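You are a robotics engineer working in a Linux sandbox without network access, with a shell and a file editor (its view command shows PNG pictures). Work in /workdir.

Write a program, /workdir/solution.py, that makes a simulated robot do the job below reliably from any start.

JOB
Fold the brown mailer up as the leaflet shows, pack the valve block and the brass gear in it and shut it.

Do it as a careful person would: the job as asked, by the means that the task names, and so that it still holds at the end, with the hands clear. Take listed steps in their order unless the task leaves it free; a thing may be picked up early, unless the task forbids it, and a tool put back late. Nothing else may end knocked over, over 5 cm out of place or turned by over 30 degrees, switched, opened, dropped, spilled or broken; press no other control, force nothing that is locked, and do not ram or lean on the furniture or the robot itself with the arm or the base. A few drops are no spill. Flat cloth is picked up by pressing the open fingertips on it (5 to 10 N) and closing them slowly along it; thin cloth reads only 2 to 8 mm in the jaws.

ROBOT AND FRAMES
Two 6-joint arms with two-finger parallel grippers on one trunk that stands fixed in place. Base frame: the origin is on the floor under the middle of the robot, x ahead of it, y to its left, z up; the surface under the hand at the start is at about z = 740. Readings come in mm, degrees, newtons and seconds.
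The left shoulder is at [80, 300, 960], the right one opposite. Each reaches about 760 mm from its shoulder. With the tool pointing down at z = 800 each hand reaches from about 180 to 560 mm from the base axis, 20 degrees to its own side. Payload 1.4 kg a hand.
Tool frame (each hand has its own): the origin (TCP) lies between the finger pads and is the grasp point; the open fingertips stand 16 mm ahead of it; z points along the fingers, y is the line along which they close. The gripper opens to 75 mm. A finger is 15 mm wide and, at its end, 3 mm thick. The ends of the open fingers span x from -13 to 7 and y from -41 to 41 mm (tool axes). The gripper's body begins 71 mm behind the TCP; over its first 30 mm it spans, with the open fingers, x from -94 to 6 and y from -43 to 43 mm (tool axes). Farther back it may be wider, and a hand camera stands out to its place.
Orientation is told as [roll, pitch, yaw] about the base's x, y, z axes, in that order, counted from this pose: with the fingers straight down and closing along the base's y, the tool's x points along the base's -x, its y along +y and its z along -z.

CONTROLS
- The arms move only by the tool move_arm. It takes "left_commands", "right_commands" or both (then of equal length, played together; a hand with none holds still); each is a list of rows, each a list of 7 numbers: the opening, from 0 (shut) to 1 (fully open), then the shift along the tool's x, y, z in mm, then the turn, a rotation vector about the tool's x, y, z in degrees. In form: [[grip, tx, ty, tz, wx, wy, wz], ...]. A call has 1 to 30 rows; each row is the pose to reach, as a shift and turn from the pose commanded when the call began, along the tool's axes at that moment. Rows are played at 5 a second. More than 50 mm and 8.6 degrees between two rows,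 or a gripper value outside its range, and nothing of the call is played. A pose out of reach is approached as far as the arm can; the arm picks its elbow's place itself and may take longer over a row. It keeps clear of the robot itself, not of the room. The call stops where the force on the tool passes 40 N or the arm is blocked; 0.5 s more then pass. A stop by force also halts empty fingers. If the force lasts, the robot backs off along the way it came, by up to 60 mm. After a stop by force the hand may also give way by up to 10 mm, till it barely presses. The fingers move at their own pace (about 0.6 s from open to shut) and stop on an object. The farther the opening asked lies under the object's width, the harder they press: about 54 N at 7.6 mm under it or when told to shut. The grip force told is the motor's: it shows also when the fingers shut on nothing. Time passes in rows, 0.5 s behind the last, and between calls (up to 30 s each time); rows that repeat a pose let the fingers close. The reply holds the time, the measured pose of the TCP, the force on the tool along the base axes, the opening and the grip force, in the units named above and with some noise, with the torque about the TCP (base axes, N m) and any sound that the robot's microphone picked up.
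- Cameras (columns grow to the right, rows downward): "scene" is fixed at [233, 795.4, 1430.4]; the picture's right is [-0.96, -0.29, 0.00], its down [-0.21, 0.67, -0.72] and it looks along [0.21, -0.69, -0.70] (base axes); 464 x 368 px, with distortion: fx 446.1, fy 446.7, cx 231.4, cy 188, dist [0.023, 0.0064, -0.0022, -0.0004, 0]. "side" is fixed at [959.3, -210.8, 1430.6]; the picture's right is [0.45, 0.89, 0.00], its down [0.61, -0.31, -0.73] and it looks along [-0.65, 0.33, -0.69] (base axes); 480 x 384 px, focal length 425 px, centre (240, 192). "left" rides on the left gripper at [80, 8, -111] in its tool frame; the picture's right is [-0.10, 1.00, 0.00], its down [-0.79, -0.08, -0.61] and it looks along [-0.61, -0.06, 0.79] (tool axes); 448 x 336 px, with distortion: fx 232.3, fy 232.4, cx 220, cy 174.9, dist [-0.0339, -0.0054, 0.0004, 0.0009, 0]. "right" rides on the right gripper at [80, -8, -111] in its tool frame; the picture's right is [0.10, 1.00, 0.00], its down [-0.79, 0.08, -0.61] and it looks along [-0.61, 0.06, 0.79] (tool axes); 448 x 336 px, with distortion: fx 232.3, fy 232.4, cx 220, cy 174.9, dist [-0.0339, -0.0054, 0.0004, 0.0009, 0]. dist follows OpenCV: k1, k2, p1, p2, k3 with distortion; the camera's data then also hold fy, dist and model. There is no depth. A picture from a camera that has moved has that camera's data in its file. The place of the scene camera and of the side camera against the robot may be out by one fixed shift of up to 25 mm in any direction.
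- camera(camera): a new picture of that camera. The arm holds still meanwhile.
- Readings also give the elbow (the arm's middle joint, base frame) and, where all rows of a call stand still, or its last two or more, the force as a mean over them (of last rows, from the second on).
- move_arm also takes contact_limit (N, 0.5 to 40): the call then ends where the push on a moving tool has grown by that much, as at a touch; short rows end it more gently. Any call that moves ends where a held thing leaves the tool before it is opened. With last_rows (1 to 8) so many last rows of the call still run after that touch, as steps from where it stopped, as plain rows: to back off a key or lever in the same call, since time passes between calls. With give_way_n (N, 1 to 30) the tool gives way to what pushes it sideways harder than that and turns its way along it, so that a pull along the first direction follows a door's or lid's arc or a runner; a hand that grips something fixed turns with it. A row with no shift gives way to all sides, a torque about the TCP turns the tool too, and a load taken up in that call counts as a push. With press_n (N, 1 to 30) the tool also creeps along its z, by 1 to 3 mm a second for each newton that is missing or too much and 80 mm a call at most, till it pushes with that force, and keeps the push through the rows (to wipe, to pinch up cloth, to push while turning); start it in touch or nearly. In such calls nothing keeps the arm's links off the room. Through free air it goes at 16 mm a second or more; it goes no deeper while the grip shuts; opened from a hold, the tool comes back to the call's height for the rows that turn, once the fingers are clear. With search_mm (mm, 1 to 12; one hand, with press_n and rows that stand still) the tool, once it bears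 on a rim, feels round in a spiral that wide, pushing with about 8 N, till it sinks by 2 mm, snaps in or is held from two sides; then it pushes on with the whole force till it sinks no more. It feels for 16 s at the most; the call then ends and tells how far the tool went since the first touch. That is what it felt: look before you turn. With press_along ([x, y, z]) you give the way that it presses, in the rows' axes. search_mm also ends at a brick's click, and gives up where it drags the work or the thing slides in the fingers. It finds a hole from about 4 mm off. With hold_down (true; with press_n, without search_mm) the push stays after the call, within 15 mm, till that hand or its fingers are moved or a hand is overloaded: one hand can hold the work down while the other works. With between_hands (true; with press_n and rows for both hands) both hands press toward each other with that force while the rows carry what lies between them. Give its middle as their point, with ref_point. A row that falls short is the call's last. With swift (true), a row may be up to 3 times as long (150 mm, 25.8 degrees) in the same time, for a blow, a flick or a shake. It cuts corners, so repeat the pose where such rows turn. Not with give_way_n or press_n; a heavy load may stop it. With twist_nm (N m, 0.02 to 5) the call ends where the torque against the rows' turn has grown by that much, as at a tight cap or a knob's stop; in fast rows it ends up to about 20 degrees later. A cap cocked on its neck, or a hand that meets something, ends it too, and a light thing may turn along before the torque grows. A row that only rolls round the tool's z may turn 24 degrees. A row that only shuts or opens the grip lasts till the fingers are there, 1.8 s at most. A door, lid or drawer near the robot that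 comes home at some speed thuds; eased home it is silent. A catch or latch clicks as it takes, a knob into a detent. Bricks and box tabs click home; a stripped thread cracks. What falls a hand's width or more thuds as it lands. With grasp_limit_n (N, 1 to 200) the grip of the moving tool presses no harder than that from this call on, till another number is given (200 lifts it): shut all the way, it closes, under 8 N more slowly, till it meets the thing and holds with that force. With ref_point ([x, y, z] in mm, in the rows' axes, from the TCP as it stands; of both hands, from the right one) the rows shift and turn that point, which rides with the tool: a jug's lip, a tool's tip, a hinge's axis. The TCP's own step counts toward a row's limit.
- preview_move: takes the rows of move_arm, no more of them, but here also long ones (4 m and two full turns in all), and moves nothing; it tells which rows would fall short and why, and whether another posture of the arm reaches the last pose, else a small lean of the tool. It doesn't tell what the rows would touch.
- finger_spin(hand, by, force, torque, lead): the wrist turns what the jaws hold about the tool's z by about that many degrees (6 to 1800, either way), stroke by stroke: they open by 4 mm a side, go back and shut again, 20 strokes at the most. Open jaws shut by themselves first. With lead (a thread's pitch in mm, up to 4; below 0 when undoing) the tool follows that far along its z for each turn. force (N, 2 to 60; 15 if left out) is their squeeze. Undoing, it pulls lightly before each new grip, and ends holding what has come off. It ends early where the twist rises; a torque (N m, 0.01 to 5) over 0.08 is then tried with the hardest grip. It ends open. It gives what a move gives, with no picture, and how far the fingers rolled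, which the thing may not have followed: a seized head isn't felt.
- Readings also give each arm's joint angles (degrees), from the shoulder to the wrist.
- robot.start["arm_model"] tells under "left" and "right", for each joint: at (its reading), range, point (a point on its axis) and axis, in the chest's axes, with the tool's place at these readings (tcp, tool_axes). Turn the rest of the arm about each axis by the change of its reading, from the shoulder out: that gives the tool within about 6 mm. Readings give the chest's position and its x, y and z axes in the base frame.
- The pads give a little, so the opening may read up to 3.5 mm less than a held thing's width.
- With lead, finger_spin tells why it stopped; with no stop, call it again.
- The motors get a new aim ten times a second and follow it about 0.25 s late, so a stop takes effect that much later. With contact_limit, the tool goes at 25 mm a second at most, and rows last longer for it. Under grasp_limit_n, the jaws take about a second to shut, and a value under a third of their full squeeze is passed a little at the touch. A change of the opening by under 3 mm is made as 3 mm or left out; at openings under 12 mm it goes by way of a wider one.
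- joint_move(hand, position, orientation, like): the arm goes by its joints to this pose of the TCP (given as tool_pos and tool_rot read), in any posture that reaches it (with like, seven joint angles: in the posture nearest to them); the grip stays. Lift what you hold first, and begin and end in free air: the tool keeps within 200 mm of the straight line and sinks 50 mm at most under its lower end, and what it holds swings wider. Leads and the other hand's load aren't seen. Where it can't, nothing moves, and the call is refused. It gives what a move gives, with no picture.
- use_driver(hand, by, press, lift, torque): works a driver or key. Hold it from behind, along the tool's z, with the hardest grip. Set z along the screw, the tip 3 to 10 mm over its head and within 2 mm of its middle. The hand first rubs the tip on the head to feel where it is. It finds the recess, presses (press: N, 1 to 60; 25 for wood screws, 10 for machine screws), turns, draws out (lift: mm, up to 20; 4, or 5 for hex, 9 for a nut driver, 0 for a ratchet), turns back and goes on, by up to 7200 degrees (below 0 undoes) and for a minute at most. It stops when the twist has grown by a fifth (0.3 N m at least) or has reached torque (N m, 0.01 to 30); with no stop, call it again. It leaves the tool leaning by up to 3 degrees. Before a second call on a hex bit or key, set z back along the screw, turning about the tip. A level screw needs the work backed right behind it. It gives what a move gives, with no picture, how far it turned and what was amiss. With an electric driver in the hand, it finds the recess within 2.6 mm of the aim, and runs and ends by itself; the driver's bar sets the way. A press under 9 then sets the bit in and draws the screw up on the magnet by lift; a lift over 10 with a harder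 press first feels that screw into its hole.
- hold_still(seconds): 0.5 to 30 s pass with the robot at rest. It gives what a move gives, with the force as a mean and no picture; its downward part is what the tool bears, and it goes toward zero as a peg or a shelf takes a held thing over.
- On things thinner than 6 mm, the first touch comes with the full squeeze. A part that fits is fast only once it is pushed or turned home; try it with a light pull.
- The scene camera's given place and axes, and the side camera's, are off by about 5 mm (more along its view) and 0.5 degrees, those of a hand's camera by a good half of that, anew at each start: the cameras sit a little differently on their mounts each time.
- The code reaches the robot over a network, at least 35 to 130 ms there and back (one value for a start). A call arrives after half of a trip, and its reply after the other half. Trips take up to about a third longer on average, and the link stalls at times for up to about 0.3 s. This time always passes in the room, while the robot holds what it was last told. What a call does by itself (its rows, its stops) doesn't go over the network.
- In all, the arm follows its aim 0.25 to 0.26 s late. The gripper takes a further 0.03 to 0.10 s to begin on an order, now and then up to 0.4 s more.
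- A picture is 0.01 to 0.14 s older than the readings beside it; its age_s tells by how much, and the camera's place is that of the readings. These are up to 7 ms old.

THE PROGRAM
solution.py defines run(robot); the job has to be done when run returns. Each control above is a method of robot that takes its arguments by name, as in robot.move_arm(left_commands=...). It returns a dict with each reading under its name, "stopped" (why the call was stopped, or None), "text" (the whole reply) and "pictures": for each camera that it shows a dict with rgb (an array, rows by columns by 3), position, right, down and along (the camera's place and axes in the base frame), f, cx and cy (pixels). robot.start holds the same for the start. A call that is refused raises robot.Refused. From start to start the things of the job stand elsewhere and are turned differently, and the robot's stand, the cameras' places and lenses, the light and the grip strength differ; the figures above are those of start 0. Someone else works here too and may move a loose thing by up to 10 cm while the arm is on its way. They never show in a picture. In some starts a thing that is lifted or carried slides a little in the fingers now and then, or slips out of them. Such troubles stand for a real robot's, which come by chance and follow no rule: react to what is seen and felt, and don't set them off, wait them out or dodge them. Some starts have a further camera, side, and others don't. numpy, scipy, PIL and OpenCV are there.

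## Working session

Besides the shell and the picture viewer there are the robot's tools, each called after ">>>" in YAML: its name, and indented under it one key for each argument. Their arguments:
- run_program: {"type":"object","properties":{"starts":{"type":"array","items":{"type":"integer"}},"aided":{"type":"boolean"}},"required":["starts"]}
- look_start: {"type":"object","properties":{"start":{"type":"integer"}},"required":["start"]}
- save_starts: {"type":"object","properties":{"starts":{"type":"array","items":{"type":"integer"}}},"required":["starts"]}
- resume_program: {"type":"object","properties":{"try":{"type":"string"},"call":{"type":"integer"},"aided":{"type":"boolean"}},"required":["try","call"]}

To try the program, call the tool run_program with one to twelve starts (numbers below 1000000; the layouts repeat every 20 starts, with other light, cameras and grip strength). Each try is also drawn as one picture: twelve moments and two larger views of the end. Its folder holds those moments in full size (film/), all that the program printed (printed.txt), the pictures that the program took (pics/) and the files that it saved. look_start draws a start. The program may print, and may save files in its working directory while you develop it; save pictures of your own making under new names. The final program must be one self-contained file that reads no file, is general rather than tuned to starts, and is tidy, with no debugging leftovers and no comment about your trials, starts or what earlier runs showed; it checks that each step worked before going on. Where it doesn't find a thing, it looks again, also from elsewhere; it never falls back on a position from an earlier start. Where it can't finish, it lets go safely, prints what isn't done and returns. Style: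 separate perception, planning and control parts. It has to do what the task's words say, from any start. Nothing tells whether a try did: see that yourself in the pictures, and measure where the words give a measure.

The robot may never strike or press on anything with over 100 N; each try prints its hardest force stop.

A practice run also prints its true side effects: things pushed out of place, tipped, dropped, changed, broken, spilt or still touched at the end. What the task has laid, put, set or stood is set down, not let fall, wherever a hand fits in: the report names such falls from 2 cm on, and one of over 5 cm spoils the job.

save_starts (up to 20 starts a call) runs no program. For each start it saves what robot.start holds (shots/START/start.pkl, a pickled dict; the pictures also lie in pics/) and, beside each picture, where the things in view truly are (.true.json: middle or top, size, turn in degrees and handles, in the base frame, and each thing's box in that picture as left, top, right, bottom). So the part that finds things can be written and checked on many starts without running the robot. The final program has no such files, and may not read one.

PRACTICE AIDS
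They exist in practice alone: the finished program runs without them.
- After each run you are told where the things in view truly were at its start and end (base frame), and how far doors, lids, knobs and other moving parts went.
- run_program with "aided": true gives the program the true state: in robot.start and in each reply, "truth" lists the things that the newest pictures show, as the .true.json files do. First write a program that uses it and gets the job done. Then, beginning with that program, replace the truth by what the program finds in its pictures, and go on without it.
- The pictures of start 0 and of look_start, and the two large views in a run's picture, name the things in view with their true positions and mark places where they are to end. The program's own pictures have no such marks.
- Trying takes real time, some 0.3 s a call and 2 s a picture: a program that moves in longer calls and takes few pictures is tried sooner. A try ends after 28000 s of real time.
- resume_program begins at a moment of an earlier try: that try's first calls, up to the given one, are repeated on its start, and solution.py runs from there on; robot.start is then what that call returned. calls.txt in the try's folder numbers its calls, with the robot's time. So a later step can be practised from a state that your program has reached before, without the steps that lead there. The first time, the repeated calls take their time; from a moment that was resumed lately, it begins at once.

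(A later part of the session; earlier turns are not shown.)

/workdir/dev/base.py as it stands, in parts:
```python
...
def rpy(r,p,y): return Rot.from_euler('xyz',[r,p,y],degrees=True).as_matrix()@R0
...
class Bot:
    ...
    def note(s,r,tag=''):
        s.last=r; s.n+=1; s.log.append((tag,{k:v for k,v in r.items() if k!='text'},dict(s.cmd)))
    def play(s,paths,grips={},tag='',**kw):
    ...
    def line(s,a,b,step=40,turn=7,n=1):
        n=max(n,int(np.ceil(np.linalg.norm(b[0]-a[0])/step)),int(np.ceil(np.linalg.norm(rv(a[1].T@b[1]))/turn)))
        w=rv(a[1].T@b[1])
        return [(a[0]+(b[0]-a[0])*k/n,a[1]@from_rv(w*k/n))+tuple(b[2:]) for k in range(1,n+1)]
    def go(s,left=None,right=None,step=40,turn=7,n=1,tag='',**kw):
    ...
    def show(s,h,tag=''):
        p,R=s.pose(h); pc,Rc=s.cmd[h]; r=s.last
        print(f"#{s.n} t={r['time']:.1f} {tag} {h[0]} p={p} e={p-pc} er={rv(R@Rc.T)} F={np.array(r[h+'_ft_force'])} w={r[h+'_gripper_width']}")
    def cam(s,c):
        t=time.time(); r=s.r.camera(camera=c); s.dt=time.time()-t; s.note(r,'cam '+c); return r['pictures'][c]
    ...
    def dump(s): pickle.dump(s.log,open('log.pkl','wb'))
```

>>> run_program:
  starts: [17]
  aided: true

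```text
start 17: the program crashed; ended at 3 s after 2 calls; force stops 0; side effects: none; picture: runs/002_start17/film.png
truly, at the start (base frame, mm): brown mailer middle [379.0, 4.0, 741.0], turned -98.0 degrees; valve block middle [484.0, 325.0, 748.0], turned -75.0 degrees; brown mailer inside top [383.0, 3.0, 743.0], turned -98.0 degrees; brass gear middle [558.0, -288.0, 748.0], turned 89.0 degrees; brown mailer right inner wall middle [351.0, -194.0, 741.0], turned to 0.0 degrees (shut 90.0, open 0.0); brown mailer left inner wall middle [406.0, 201.0, 741.0], turned to 0.0 degrees (shut 90.0, open 0.0); brown mailer right wall top middle [356.0, -160.0, 741.0], turned to 0.0 degrees (shut 90.0, open 0.0); brown mailer left wall top middle [402.0, 167.0, 741.0], turned to 0.0 degrees (shut 90.0, open 0.0); brown mailer right outer wall middle [360.0, -125.0, 741.0], turned to -0.0 degrees (shut 90.0, open 0.0); brown mailer right front ear middle [276.0, -103.0, 741.0], turned to -0.0 degrees (shut 90.0, open 0.0); brown mailer left front ear middle [310.0, 135.0, 741.0], turned to -0.0 degrees (shut 90.0, open 0.0)
truly, at the end (base frame, mm): brown mailer middle [379.0, 4.0, 741.0], turned -98.0 degrees; valve block middle [484.0, 325.0, 748.0], turned -75.0 degrees; brown mailer inside top [383.0, 3.0, 743.0], turned -98.0 degrees; brass gear middle [558.0, -288.0, 748.0], turned 89.0 degrees; brown mailer left inner wall middle [406.0, 201.0, 741.0], turned to 0.0 degrees (shut 90.0, open 0.0); brown mailer left wall top middle [402.0, 167.0, 741.0], turned to 0.0 degrees (shut 90.0, open 0.0); brown mailer left front ear middle [310.0, 135.0, 741.0], turned to -0.0 degrees (shut 90.0, open 0.0); brown mailer right outer wall middle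 [360.0, -125.0, 741.0], turned to -0.0 degrees (shut 90.0, open 0.0); brown mailer left outer wall middle [397.0, 132.0, 741.0], turned to -0.0 degrees (shut 90.0, open 0.0); brown mailer right back ear middle [448.0, -127.0, 741.0], turned to 0.0 degrees (shut 90.0, open 0.0); brown mailer back wall middle [466.0, -9.0, 741.0], turned to -0.0 degrees (shut 90.0, open 0.0); brown mailer right wall top middle [356.0, -160.0, 741.0], turned to 0.0 degrees (shut 90.0, open 0.0); brown mailer right front ear middle [276.0, -103.0, 741.0], turned to -0.0 degrees (shut 90.0, open 0.0); brown mailer front wall middle [292.0, 16.0, 741.0], turned to 0.0 degrees (shut 90.0, open 0.0); brown mailer right inner wall middle [351.0, -194.0, 741.0], turned to 0.0 degrees (shut 90.0, open 0.0); brown mailer right lid wing middle [536.0, -130.0, 741.0], turned to 0.0 degrees (shut 90.0, open 0.0)
truly, parts that move: brown mailer right inner wall turns from 90 (shut) to 0 (open) degrees: 0 at the start, 0 to 0 on the way, 0 at the end; brown mailer left inner wall turns from 90 (shut) to 0 (open) degrees: 0 at the start, 0 to 0 on the way, 0 at the end; brown mailer right wall top turns from 90 (shut) to 0 (open) degrees: 0 at the start, 0 to 0 on the way, 0 at the end; brown mailer left wall top turns from 90 (shut) to 0 (open) degrees: 0 at the start, 0 to 0 on the way, 0 at the end; brown mailer right outer wall turns from 90 (shut) to 0 (open) degrees: -0 at the start, -0 to -0 on the way, -0 at the end; brown mailer right front ear turns from 90 (shut) to 0 (open) degrees: -0 at the start, -0 to -0 on the way, -0 at the end; brown mailer left front ear turns from 90 (shut) to 0 (open) degrees: -0 at the start, -0 to -0 on the way, -0 at the end; brown mailer left outer wall turns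 from 90 (shut) to 0 (open) degrees: -0 at the start, -0 to -0 on the way, -0 at the end
, 'left_tool_pos', 'left_tool_rot', 'left_ft_force', 'left_ft_torque', 'left_gripper_width', 'left_gripper_force', 'left_joint angles', 'left_elbow', 'right_tool_pos', 'right_tool_rot', 'right_ft_force', 'right_ft_torque', 'right_gripper_width', 'right_gripper_force', 'right_joint angles', 'right_elbow', 'chest position', 'chest axes', 'truth', 'pictures', 'arm_model']
1.9108784198760986 []
time: 2.8
left_tool_pos: [325.4, 250.1, 950.5]
left_tool_rot: [-0.2, 0.4, -0.4]
left_ft_force: [-3.3, 0.6, -0.8]
left_ft_torque: [0.0, 0.06, -0.01]
left_gripper_width: 75.1
left_gripper_force: 0.1
left_joint angles: [9.1, 9.7, 0.0, 100.9, 69.8, 89.7, 8.7]
left_elbow: [123.9, 290.1, 1220.1]
right_tool_pos: [378.9, -58.2, 978.2]
right_tool_rot: [1.0, -1.0, 0.8]
right_ft_force: [-4.9, -3.4, -1.7]
right_ft_torque: [0.0, 0.01, 0.02]
right_gripper_width: 75.1
right_gripper_force: 0.0
right_joint angles: [33.6, 38.4, 0.0, 53.4, 86.8, 89.7, 32.8]
right_elbow: [213.1, -197.9, 1167.1]
right hand out of reach, approached as far as the arm can: row 11 (row 11: joint 4 at its end (1 is at the shoulder); short by 11.0 mm and 0.0 degrees)
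left joints allow a turn about the tool's z of: [130.0, -110.0]
right joints allow a turn about the tool's z of: [80.0, -10.0]
chest position: [0.1, 0.0, 959.9]
chest axes: [[1.0, 0.0, 0.0], [0.0, 1.0, 0.0], [0.0, 0.0, 1.0]]
['stopped', 'text', 'time', 'left_tool_pos', 'left_tool_rot', 'left_ft_force', 'left_ft_torque', 'left_gripper_width', 'left_gripper_force', 'left_joint angles', 'left_elbow', 'right_tool_pos', 'right_tool_rot', 'right_ft_force', 'right_ft_torque', 'right_gripper_width', 'right_gripper_force', 'right_joint angles', 'right_elbow', 'right hand out of reach, approached as far as the arm can', "left joints allow a turn about the tool's z of", "right joints allow a turn about the tool's z of", 'chest position', 'chest axes', 'truth', 'pictures']
#1 t=2.8  l p=[325.4 250.1 950.5] e=[-4.6  0.1  0.5] er=[-0.2  0.4 -0.4] F=[-3.3  0.6 -0.8] w=75.1
#1 t=2.8  r p=[378.9 -58.2 978.2] e=[-1.1 -8.2 -1.8] er=[ 1.  -1.   0.8] F=[-4.9 -3.4 -1.7] w=75.1
Traceback (most recent call last):
  File "solution.py", line 96, in run
    b.cam('right'); print(b.dt, b.last['time'])
                                ~~~~~~^^^^^^^^
KeyError: 'time'
```

```bash
cd /workdir; ls -R runs/002_start17 | head -40; cat runs/002_start17/calls.txt | cut -c1-300; head -c 600 runs/002_start17/printed.txt; python3 - <<'E'
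import re
s=open('dev/base.py').read()
s=s.replace("s.last=r; s.n+=1;","s.last={**s.last,**r}; s.n+=1;")
open('dev/base.py','w').write(s)
E
cat > dev/e1.py <<'E'
def run(robot):
    b=Bot(robot)
    r=b.go(left=([330,300,950],rpy(0,0,0)),right=([380,-50,930],rpy(0,0,0)))
    r=robot.camera(camera='right'); print([k for k in r], r['text'][:300])
    b.cam('right'); print(b.dt, b.last['time'])
    b.go(right=([470,0,980],rpy(0,-25,0))); b.show('right'); b.cam('right')
    b.go(right=([450,0,930],rpy(0,-38,0))); b.show('right'); b.cam('right')
    b.go(right=([580,0,900],rpy(0,-90,0))); b.show('right'); b.cam('right')
    b.go(right=([560,0,1000],rpy(0,-100,0))); b.show('right'); b.cam('right')
    print(b.dt)
    b.dump()
E
cat dev/base.py dev/e1.py > solution.py
```

```text
runs/002_start17:
calls.txt
film
film.png
pics
printed.txt
solution.py

runs/002_start17/film:
00_0s.png
01_0s.png
02_0s.png
03_0s.png
04_0s.png
05_0s.png
06_3s.png
07_3s.png
08_3s.png
09_3s.png
10_3s.png
11_3s.png

runs/002_start17/pics:
000_left.json
000_left.png
000_right.json
000_right.png
000_scene.json
000_scene.png
000_side.json
000_side.png
002_right.json
002_right.png
1 2.8 s move_arm
2 2.9 s camera
/workdir/runs/002_start17 <class 'list'>
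['stopped', 'text', 'time', 'left_tool_pos', 'left_tool_rot', 'left_ft_force', 'left_ft_torque', 'left_gripper_width', 'left_gripper_force', 'left_joint angles', 'left_elbow', 'right_tool_pos', 'right_tool_rot', 'right_ft_force', 'right_ft_torque', 'right_gripper_width', 'right_gripper_force', 'right_joint angles', 'right_elbow', 'chest position', 'chest axes', 'truth', 'pictures', 'arm_model']
1.9108784198760986 []
time: 2.8
left_tool_pos: [325.4, 250.1, 950.5]
left_tool_rot: [-0.2, 0.4, -0.4]
left_ft_force: [-3.3, 0.6, -0.8]
left_ft_torque: [0.0, 0.06
```

>>> run_program:
  starts: [17]
  aided: true

```text
start 17: the program ran to its end; ended at 9 s after 11 calls; force stops 0; side effects: none; picture: runs/003_start17/film.png
truly, at the start (base frame, mm): brown mailer middle [379.0, 4.0, 741.0], turned -98.0 degrees; valve block middle [484.0, 325.0, 748.0], turned -75.0 degrees; brown mailer inside top [383.0, 3.0, 743.0], turned -98.0 degrees; brass gear middle [558.0, -288.0, 748.0], turned 89.0 degrees; brown mailer right inner wall middle [351.0, -194.0, 741.0], turned to 0.0 degrees (shut 90.0, open 0.0); brown mailer left inner wall middle [406.0, 201.0, 741.0], turned to 0.0 degrees (shut 90.0, open 0.0); brown mailer right wall top middle [356.0, -160.0, 741.0], turned to 0.0 degrees (shut 90.0, open 0.0); brown mailer left wall top middle [402.0, 167.0, 741.0], turned to 0.0 degrees (shut 90.0, open 0.0); brown mailer right outer wall middle [360.0, -125.0, 741.0], turned to -0.0 degrees (shut 90.0, open 0.0); brown mailer right front ear middle [276.0, -103.0, 741.0], turned to -0.0 degrees (shut 90.0, open 0.0); brown mailer left front ear middle [310.0, 135.0, 741.0], turned to -0.0 degrees (shut 90.0, open 0.0)
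truly, at the end (base frame, mm): brown mailer middle [379.0, 4.0, 741.0], turned -98.0 degrees; valve block middle [484.0, 325.0, 748.0], turned -75.0 degrees; brown mailer inside top [383.0, 3.0, 743.0], turned -98.0 degrees; brass gear middle [558.0, -288.0, 748.0], turned 89.0 degrees; brown mailer left inner wall middle [406.0, 201.0, 741.0], turned to 0.0 degrees (shut 90.0, open 0.0); brown mailer lid middle [551.0, -21.0, 741.0], turned to -0.0 degrees (shut 90.0, open 0.0); brown mailer left wall top middle [402.0, 167.0, 741.0], turned to 0.0 degrees (shut 90.0, open 0.0); brown mailer tuck flap middle [633.0, -32.0, 741.0], turned to -0.0 degrees (shut 90.0, open 0.0); brown mailer left front ear middle [310.0, 135.0, 741.0], turned to -0.0 degrees (shut 90.0, open 0.0); brown mailer left lid wing middle [567.0, 88.0, 741.0], turned to 0.0 degrees (shut 90.0, open 0.0); brown mailer back wall middle [466.0, -9.0, 741.0], turned to -0.0 degrees (shut 90.0, open 0.0); brown mailer left outer wall middle [397.0, 132.0, 741.0], turned to -0.0 degrees (shut 90.0, open 0.0); leaflet middle [783.0, 55.0, 873.0], turned -93.0 degrees; brown mailer right lid wing middle [536.0, -130.0, 741.0], turned to 0.0 degrees (shut 90.0, open 0.0); brown mailer left back ear middle [481.0, 110.0, 741.0], turned to 0.0 degrees (shut 90.0, open 0.0); brown mailer right back ear middle [448.0, -127.0, 741.0], turned to 0.0 degrees (shut 90.0, open 0.0)
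truly, parts that move: brown mailer right inner wall turns from 90 (shut) to 0 (open) degrees: 0 at the start, 0 to 0 on the way, 0 at the end; brown mailer left inner wall turns from 90 (shut) to 0 (open) degrees: 0 at the start, 0 to 0 on the way, 0 at the end; brown mailer right wall top turns from 90 (shut) to 0 (open) degrees: 0 at the start, 0 to 0 on the way, 0 at the end; brown mailer left wall top turns from 90 (shut) to 0 (open) degrees: 0 at the start, 0 to 0 on the way, 0 at the end; brown mailer right outer wall turns from 90 (shut) to 0 (open) degrees: -0 at the start, -0 to -0 on the way, -0 at the end; brown mailer right front ear turns from 90 (shut) to 0 (open) degrees: -0 at the start, -0 to -0 on the way, -0 at the end; brown mailer left front ear turns from 90 (shut) to 0 (open) degrees: -0 at the start, -0 to -0 on the way, -0 at the end; brown mailer back wall turns from 90 (shut) to 0 (open) degrees: -0 at the start, -0 to -0 on the way, -0 at the end
['stopped', 'text', 'taken', 'truth', 'pictures'] taken
0.33153271675109863 2.8
#3 t=4.4  r p=[466.5  -0.1 979.8] e=[-3.5 -0.1 -0.2] er=[0.8 0.9 0.5] F=[-4.9 -4.4 -1.9] w=75.1
#5 t=5.5  r p=[436.6  -7.4 921.9] e=[-13.4  -7.4  -8.1] er=[-1.9  4.   0.9] F=[ 3.   2.2 -0.3] w=75.1
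#7 t=7.8  r p=[577.1   0.8 890.2] e=[-2.9  0.8 -9.8] er=[-0.8  2.7  0.3] F=[-3.2 -3.4  2.9] w=75.1
#9 t=9.1  r p=[563.5   3.4 995.6] e=[ 3.5  3.4 -4.4] er=[0.2 0.6 0.6] F=[ 2.8  3.4 -1.5] w=75.1
0.4738657474517822
```

```bash
cd /workdir; cat > dev/mont.py <<'E'
import sys,cv2,numpy as np,glob,os
def mont(files,out='/workdir/dev/t.png',cols=3,scale=1.0,label=True):
    ims=[]
    for f in files:
        im=cv2.imread(f) if isinstance(f,str) else f
        if scale!=1: im=cv2.resize(im,None,fx=scale,fy=scale,interpolation=cv2.INTER_CUBIC if scale>1 else cv2.INTER_AREA)
        if label and isinstance(f,str): cv2.putText(im,os.path.basename(f)[:-4],(3,14),0,.5,(0,255,255),1)
        ims.append(im)
    h=max(i.shape[0] for i in ims); w=max(i.shape[1] for i in ims); cols=min(cols,len(ims))
    M=np.zeros((h*((len(ims)+cols-1)//cols),w*cols,3),np.uint8)
    for k,i in enumerate(ims): M[k//cols*h:k//cols*h+i.shape[0],k%cols*w:k%cols*w+i.shape[1]]=i
    cv2.imwrite(out,M)
if __name__=='__main__':
    mont(sys.argv[3:],cols=int(sys.argv[1]),scale=float(sys.argv[2]))
E
ls runs/003_start17/pics runs/003_start17; python3 dev/mont.py 2 1.7 runs/003_start17/pics/0{05,07,09,11}_right.png; grep -h -o '{"name": "leaflet[^}]*}' runs/003_start17/pics/*.json | head -1;  python3 -c "
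import pickle
L=pickle.load(open('runs/003_start17/log.pkl','rb'))
for t in L[-1][1]['truth']: 
    if 'moves' not in t: print(t)
"
```

```text
runs/003_start17:
calls.txt
film
film.png
log.pkl
pics
printed.txt
solution.py

runs/003_start17/pics:
000_left.json
000_left.png
000_right.json
000_right.png
000_scene.json
000_scene.png
000_side.json
000_side.png
002_right.json
002_right.png
003_right.json
003_right.png
005_right.json
005_right.png
008_right.json
008_right.png
010_right.json
010_right.png
012_right.json
012_right.png
{'name': 'brown mailer', 'centre': [379.0, 4.0, 741.0], 'size': [196.0, 113.0, 3.0], 'yaw': -98.0, 'tilt': 0, 'foot_top_z': [740.0, 743.0]}
{'name': 'valve block', 'centre': [484.0, 325.0, 748.0], 'size': [80.0, 36.0, 17.0], 'yaw': -75.0, 'tilt': 0, 'foot_top_z': [740.0, 757.0]}
{'name': 'brown mailer inside', 'top': [383.0, 3.0, 743.0], 'size': [152.0, 86.0], 'yaw': -98.0}
{'name': 'brass gear', 'centre': [558.0, -288.0, 748.0], 'size': [48.0, 47.0, 16.0], 'yaw': 89.0, 'tilt': 0, 'foot_top_z': [740.0, 756.0]}
{'name': 'leaflet', 'centre': [783.0, 55.0, 873.0], 'size': [420.0, 193.0, 265.0], 'yaw': -93.0, 'tilt': 0, 'foot_top_z': [740.0, 1005.0]}[ WARN:0@0.015] global loadsave.cpp:275 findDecoder imread_('runs/003_start17/pics/007_right.png'): can't open/read file: check file path/integrity
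Traceback (most recent call last):
  File "/workdir/dev/mont.py", line 14, in <module>
    mont(sys.argv[3:],cols=int(sys.argv[1]),scale=float(sys.argv[2]))
    ~~~~^^^^^^^^^^^^^^^^^^^^^^^^^^^^^^^^^^^^^^^^^^^^^^^^^^^^^^^^^^^^^
  File "/workdir/dev/mont.py", line 6, in mont
    if scale!=1: im=cv2.resize(im,None,fx=scale,fy=scale,interpolation=cv2.INTER_CUBIC if scale>1 else cv2.INTER_AREA)
                    ~~~~~~~~~~^^^^^^^^^^^^^^^^^^^^^^^^^^^^^^^^^^^^^^^^^^^^^^^^^^^^^^^^^^^^^^^^^^^^^^^^^^^^^^^^^^^^^^^^
cv2.error: OpenCV(4.12.0) /io/opencv/modules/imgproc/src/resize.cpp:4208: error: (-215:Assertion failed) !ssize.empty() in function 'resize'
```

View /workdir/dev/t.png

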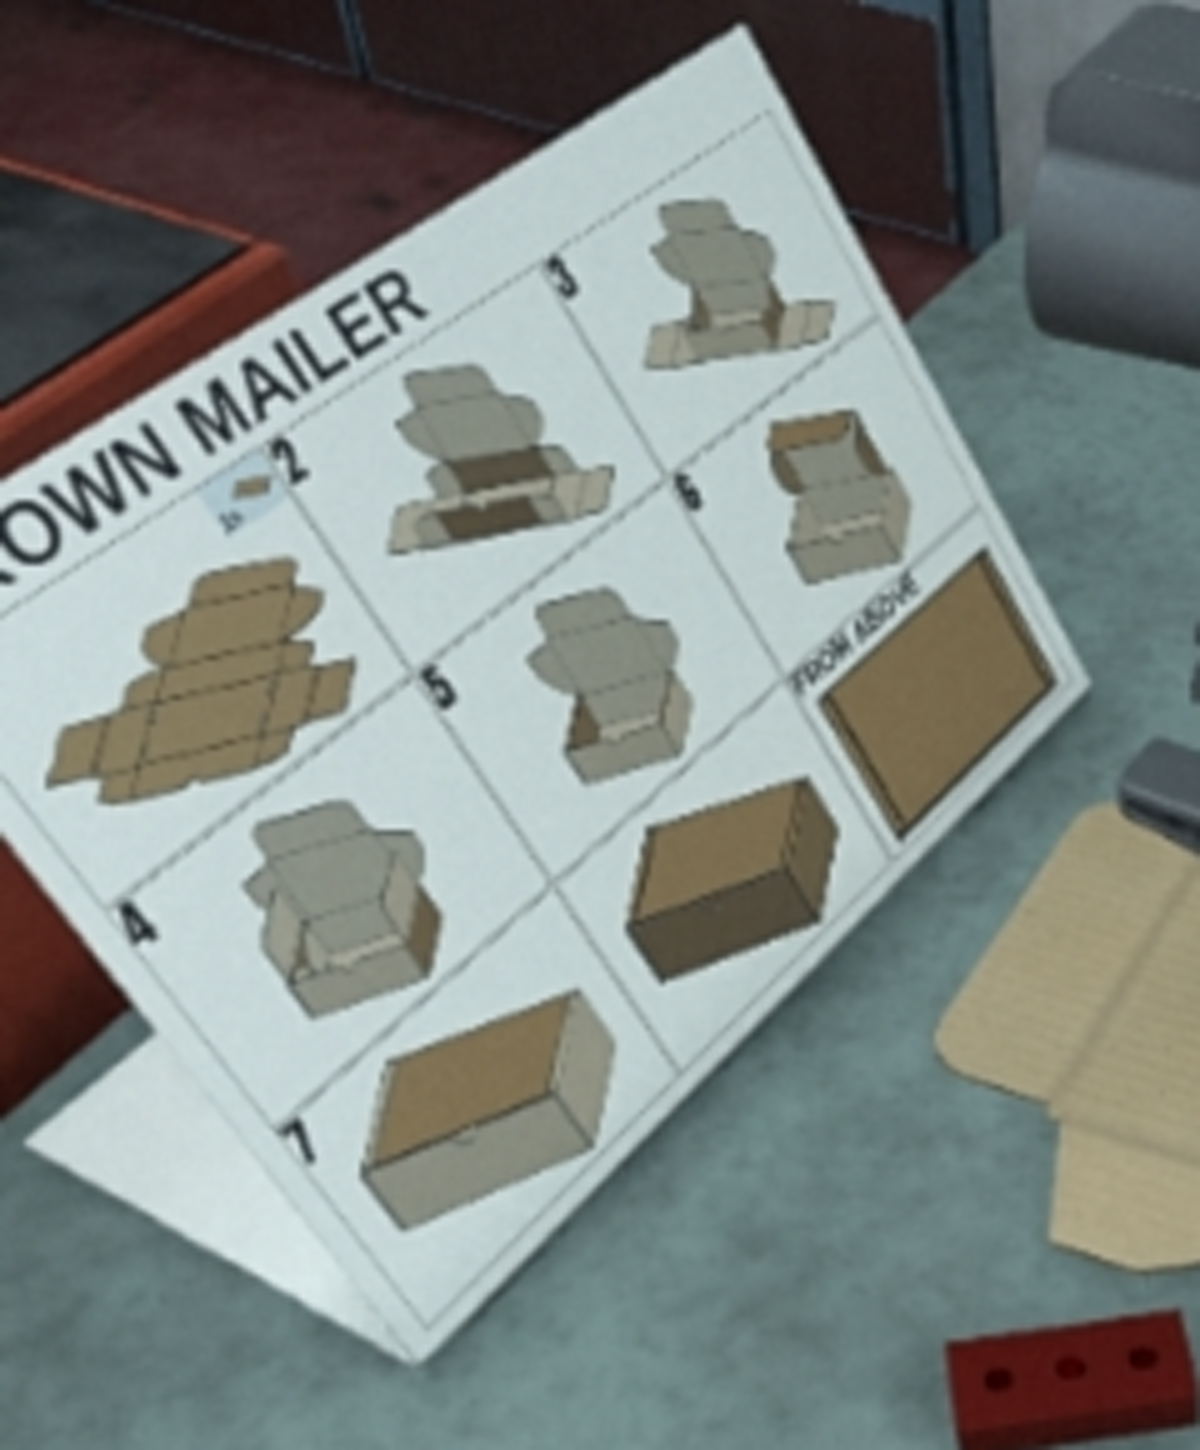

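View /workdir/runs/003_start17/film.png

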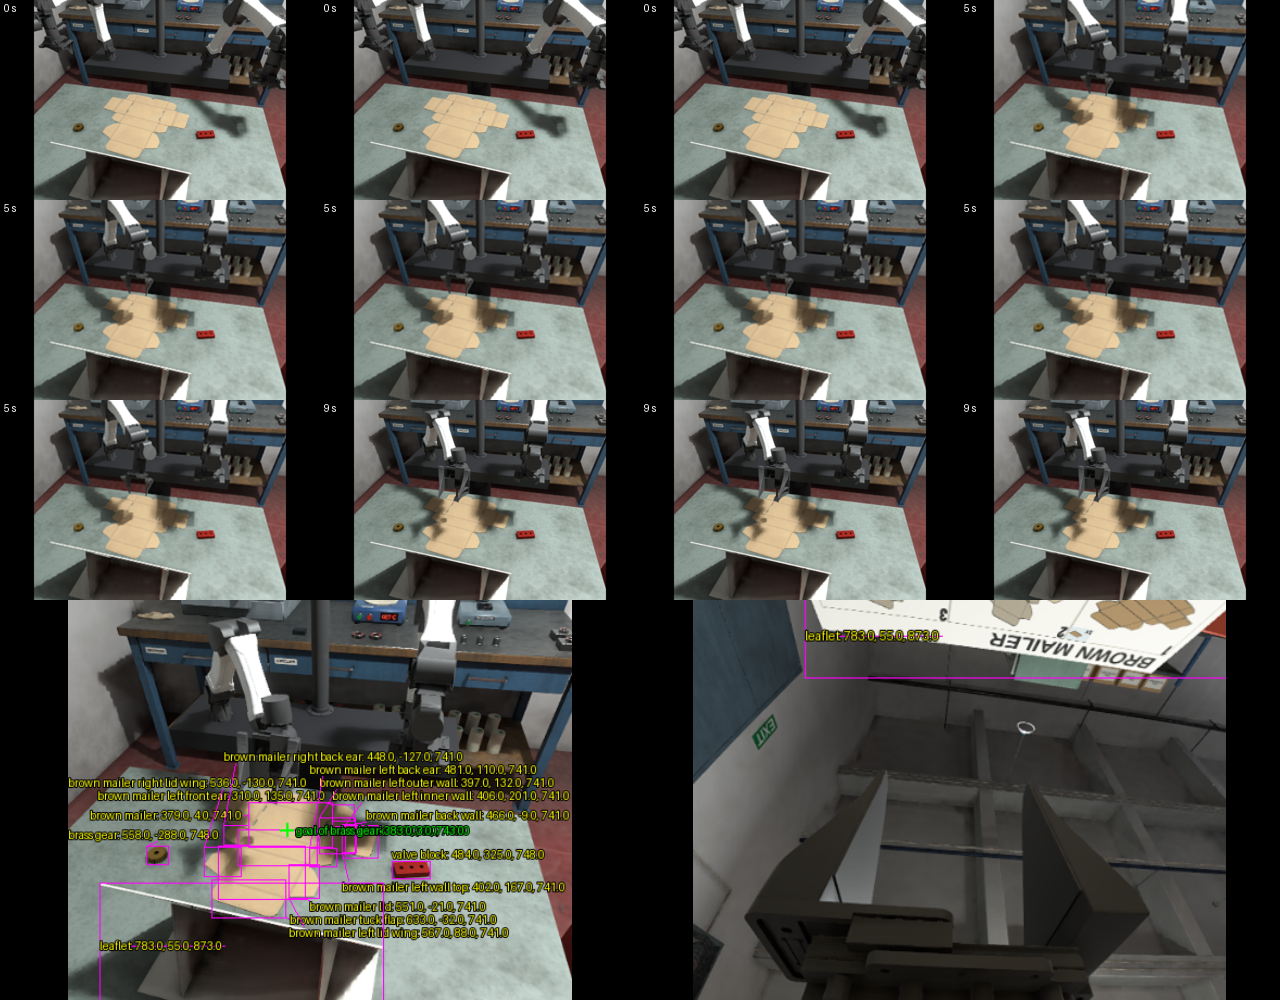

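```bash
cd /workdir; python3 - <<'E'
import cv2,sys
sys.path.insert(0,'dev')
from mont import mont
mont([cv2.rotate(cv2.imread(f'runs/003_start17/pics/{n}_right.png'),cv2.ROTATE_180) for n in ('003','005','008','010')],cols=2,scale=1.5)
E
```

```text
(no output)
```

View /workdir/dev/t.png

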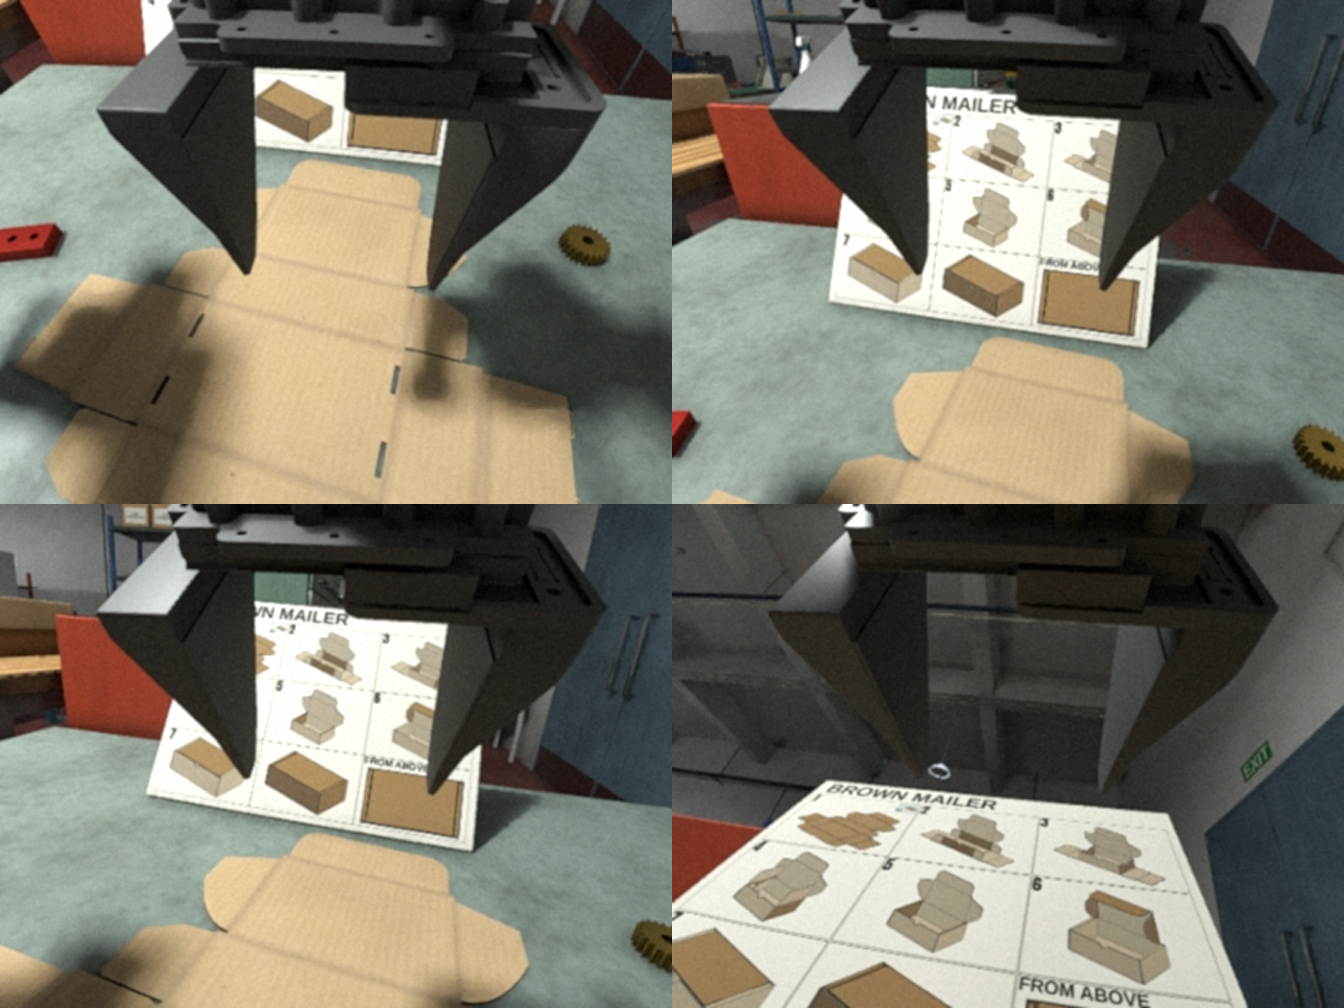

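```bash
cd /workdir; cat > dev/geo.py <<'E'
import numpy as np, cv2, pickle, json, glob
def project(pic,P):
    P=np.asarray(P,float); d=P-pic['position']
    x=d@np.asarray(pic['right']); y=d@np.asarray(pic['down']); z=d@np.asarray(pic['along']); z=np.maximum(z,1e-3)
    x=x/z; y=y/z
    if 'dist' in pic:
        k1,k2,p1,p2,k3=pic['dist']; r=np.minimum(x*x+y*y,3); g=1+k1*r+k2*r*r+k3*r**3
        x,y=x*g+2*p1*x*y+p2*(r+2*x*x),y*g+p1*(r+2*y*y)+2*p2*x*y
    return np.stack([pic['f']*x+pic['cx'],pic.get('fy',pic['f'])*y+pic['cy']],-1)
def rect(pic,c,yaw,xr,yr,res,z=743):
    a=np.radians(yaw); u,v=np.meshgrid(np.arange(xr[1],xr[0],-res),np.arange(yr[1],yr[0],-res),indexing='ij')
    P=np.stack([c[0]+u*np.cos(a)-v*np.sin(a),c[1]+u*np.sin(a)+v*np.cos(a),0*u+z],-1)
    q=project(pic,P).astype(np.float32)
    return cv2.remap(pic['rgb'],q[...,0],q[...,1],cv2.INTER_CUBIC)
def load(s):
    d=pickle.load(open(f'/workdir/shots/{s}/start.pkl','rb')); T={}
    for f in glob.glob(f'/workdir/shots/{s}/pics/*.true.json'):
        for t in json.load(open(f))['things']: T[t['name'].replace('brown mailer ','')]=t
    return d,T
E
python3 - <<'E'
import sys; sys.path.insert(0,'dev')
from geo import *; from mont import mont
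ims=[]
for s in range(20):
    d,T=load(s)
    a=[rect(d['pictures'][c],(0,0),0,(50,900),(-600,600),3,740)[...,::-1].copy() for c in ('scene','side')]
    g=[cv2.cvtColor(i,cv2.COLOR_BGR2HSV) for i in a]
    sc=[((h[...,0]>10)&(h[...,0]<25)&(h[...,1]>60)).sum()+0.2*((h[...,0]>50)&(h[...,0]<100)&(h[...,2]>70)).sum() for h in g]
    im=a[int(np.argmax(sc))]
    for x in range(100,900,100): cv2.line(im,(0,(900-x)//3),(8,(900-x)//3),(0,255,255))
    cv2.line(im,(200,270),(200,283),(0,255,255))
    cv2.putText(im,str(s),(10,20),0,.7,(0,255,255),2); ims.append(im)
mont(ims,cols=5)
E
```

```text
(no output)
```

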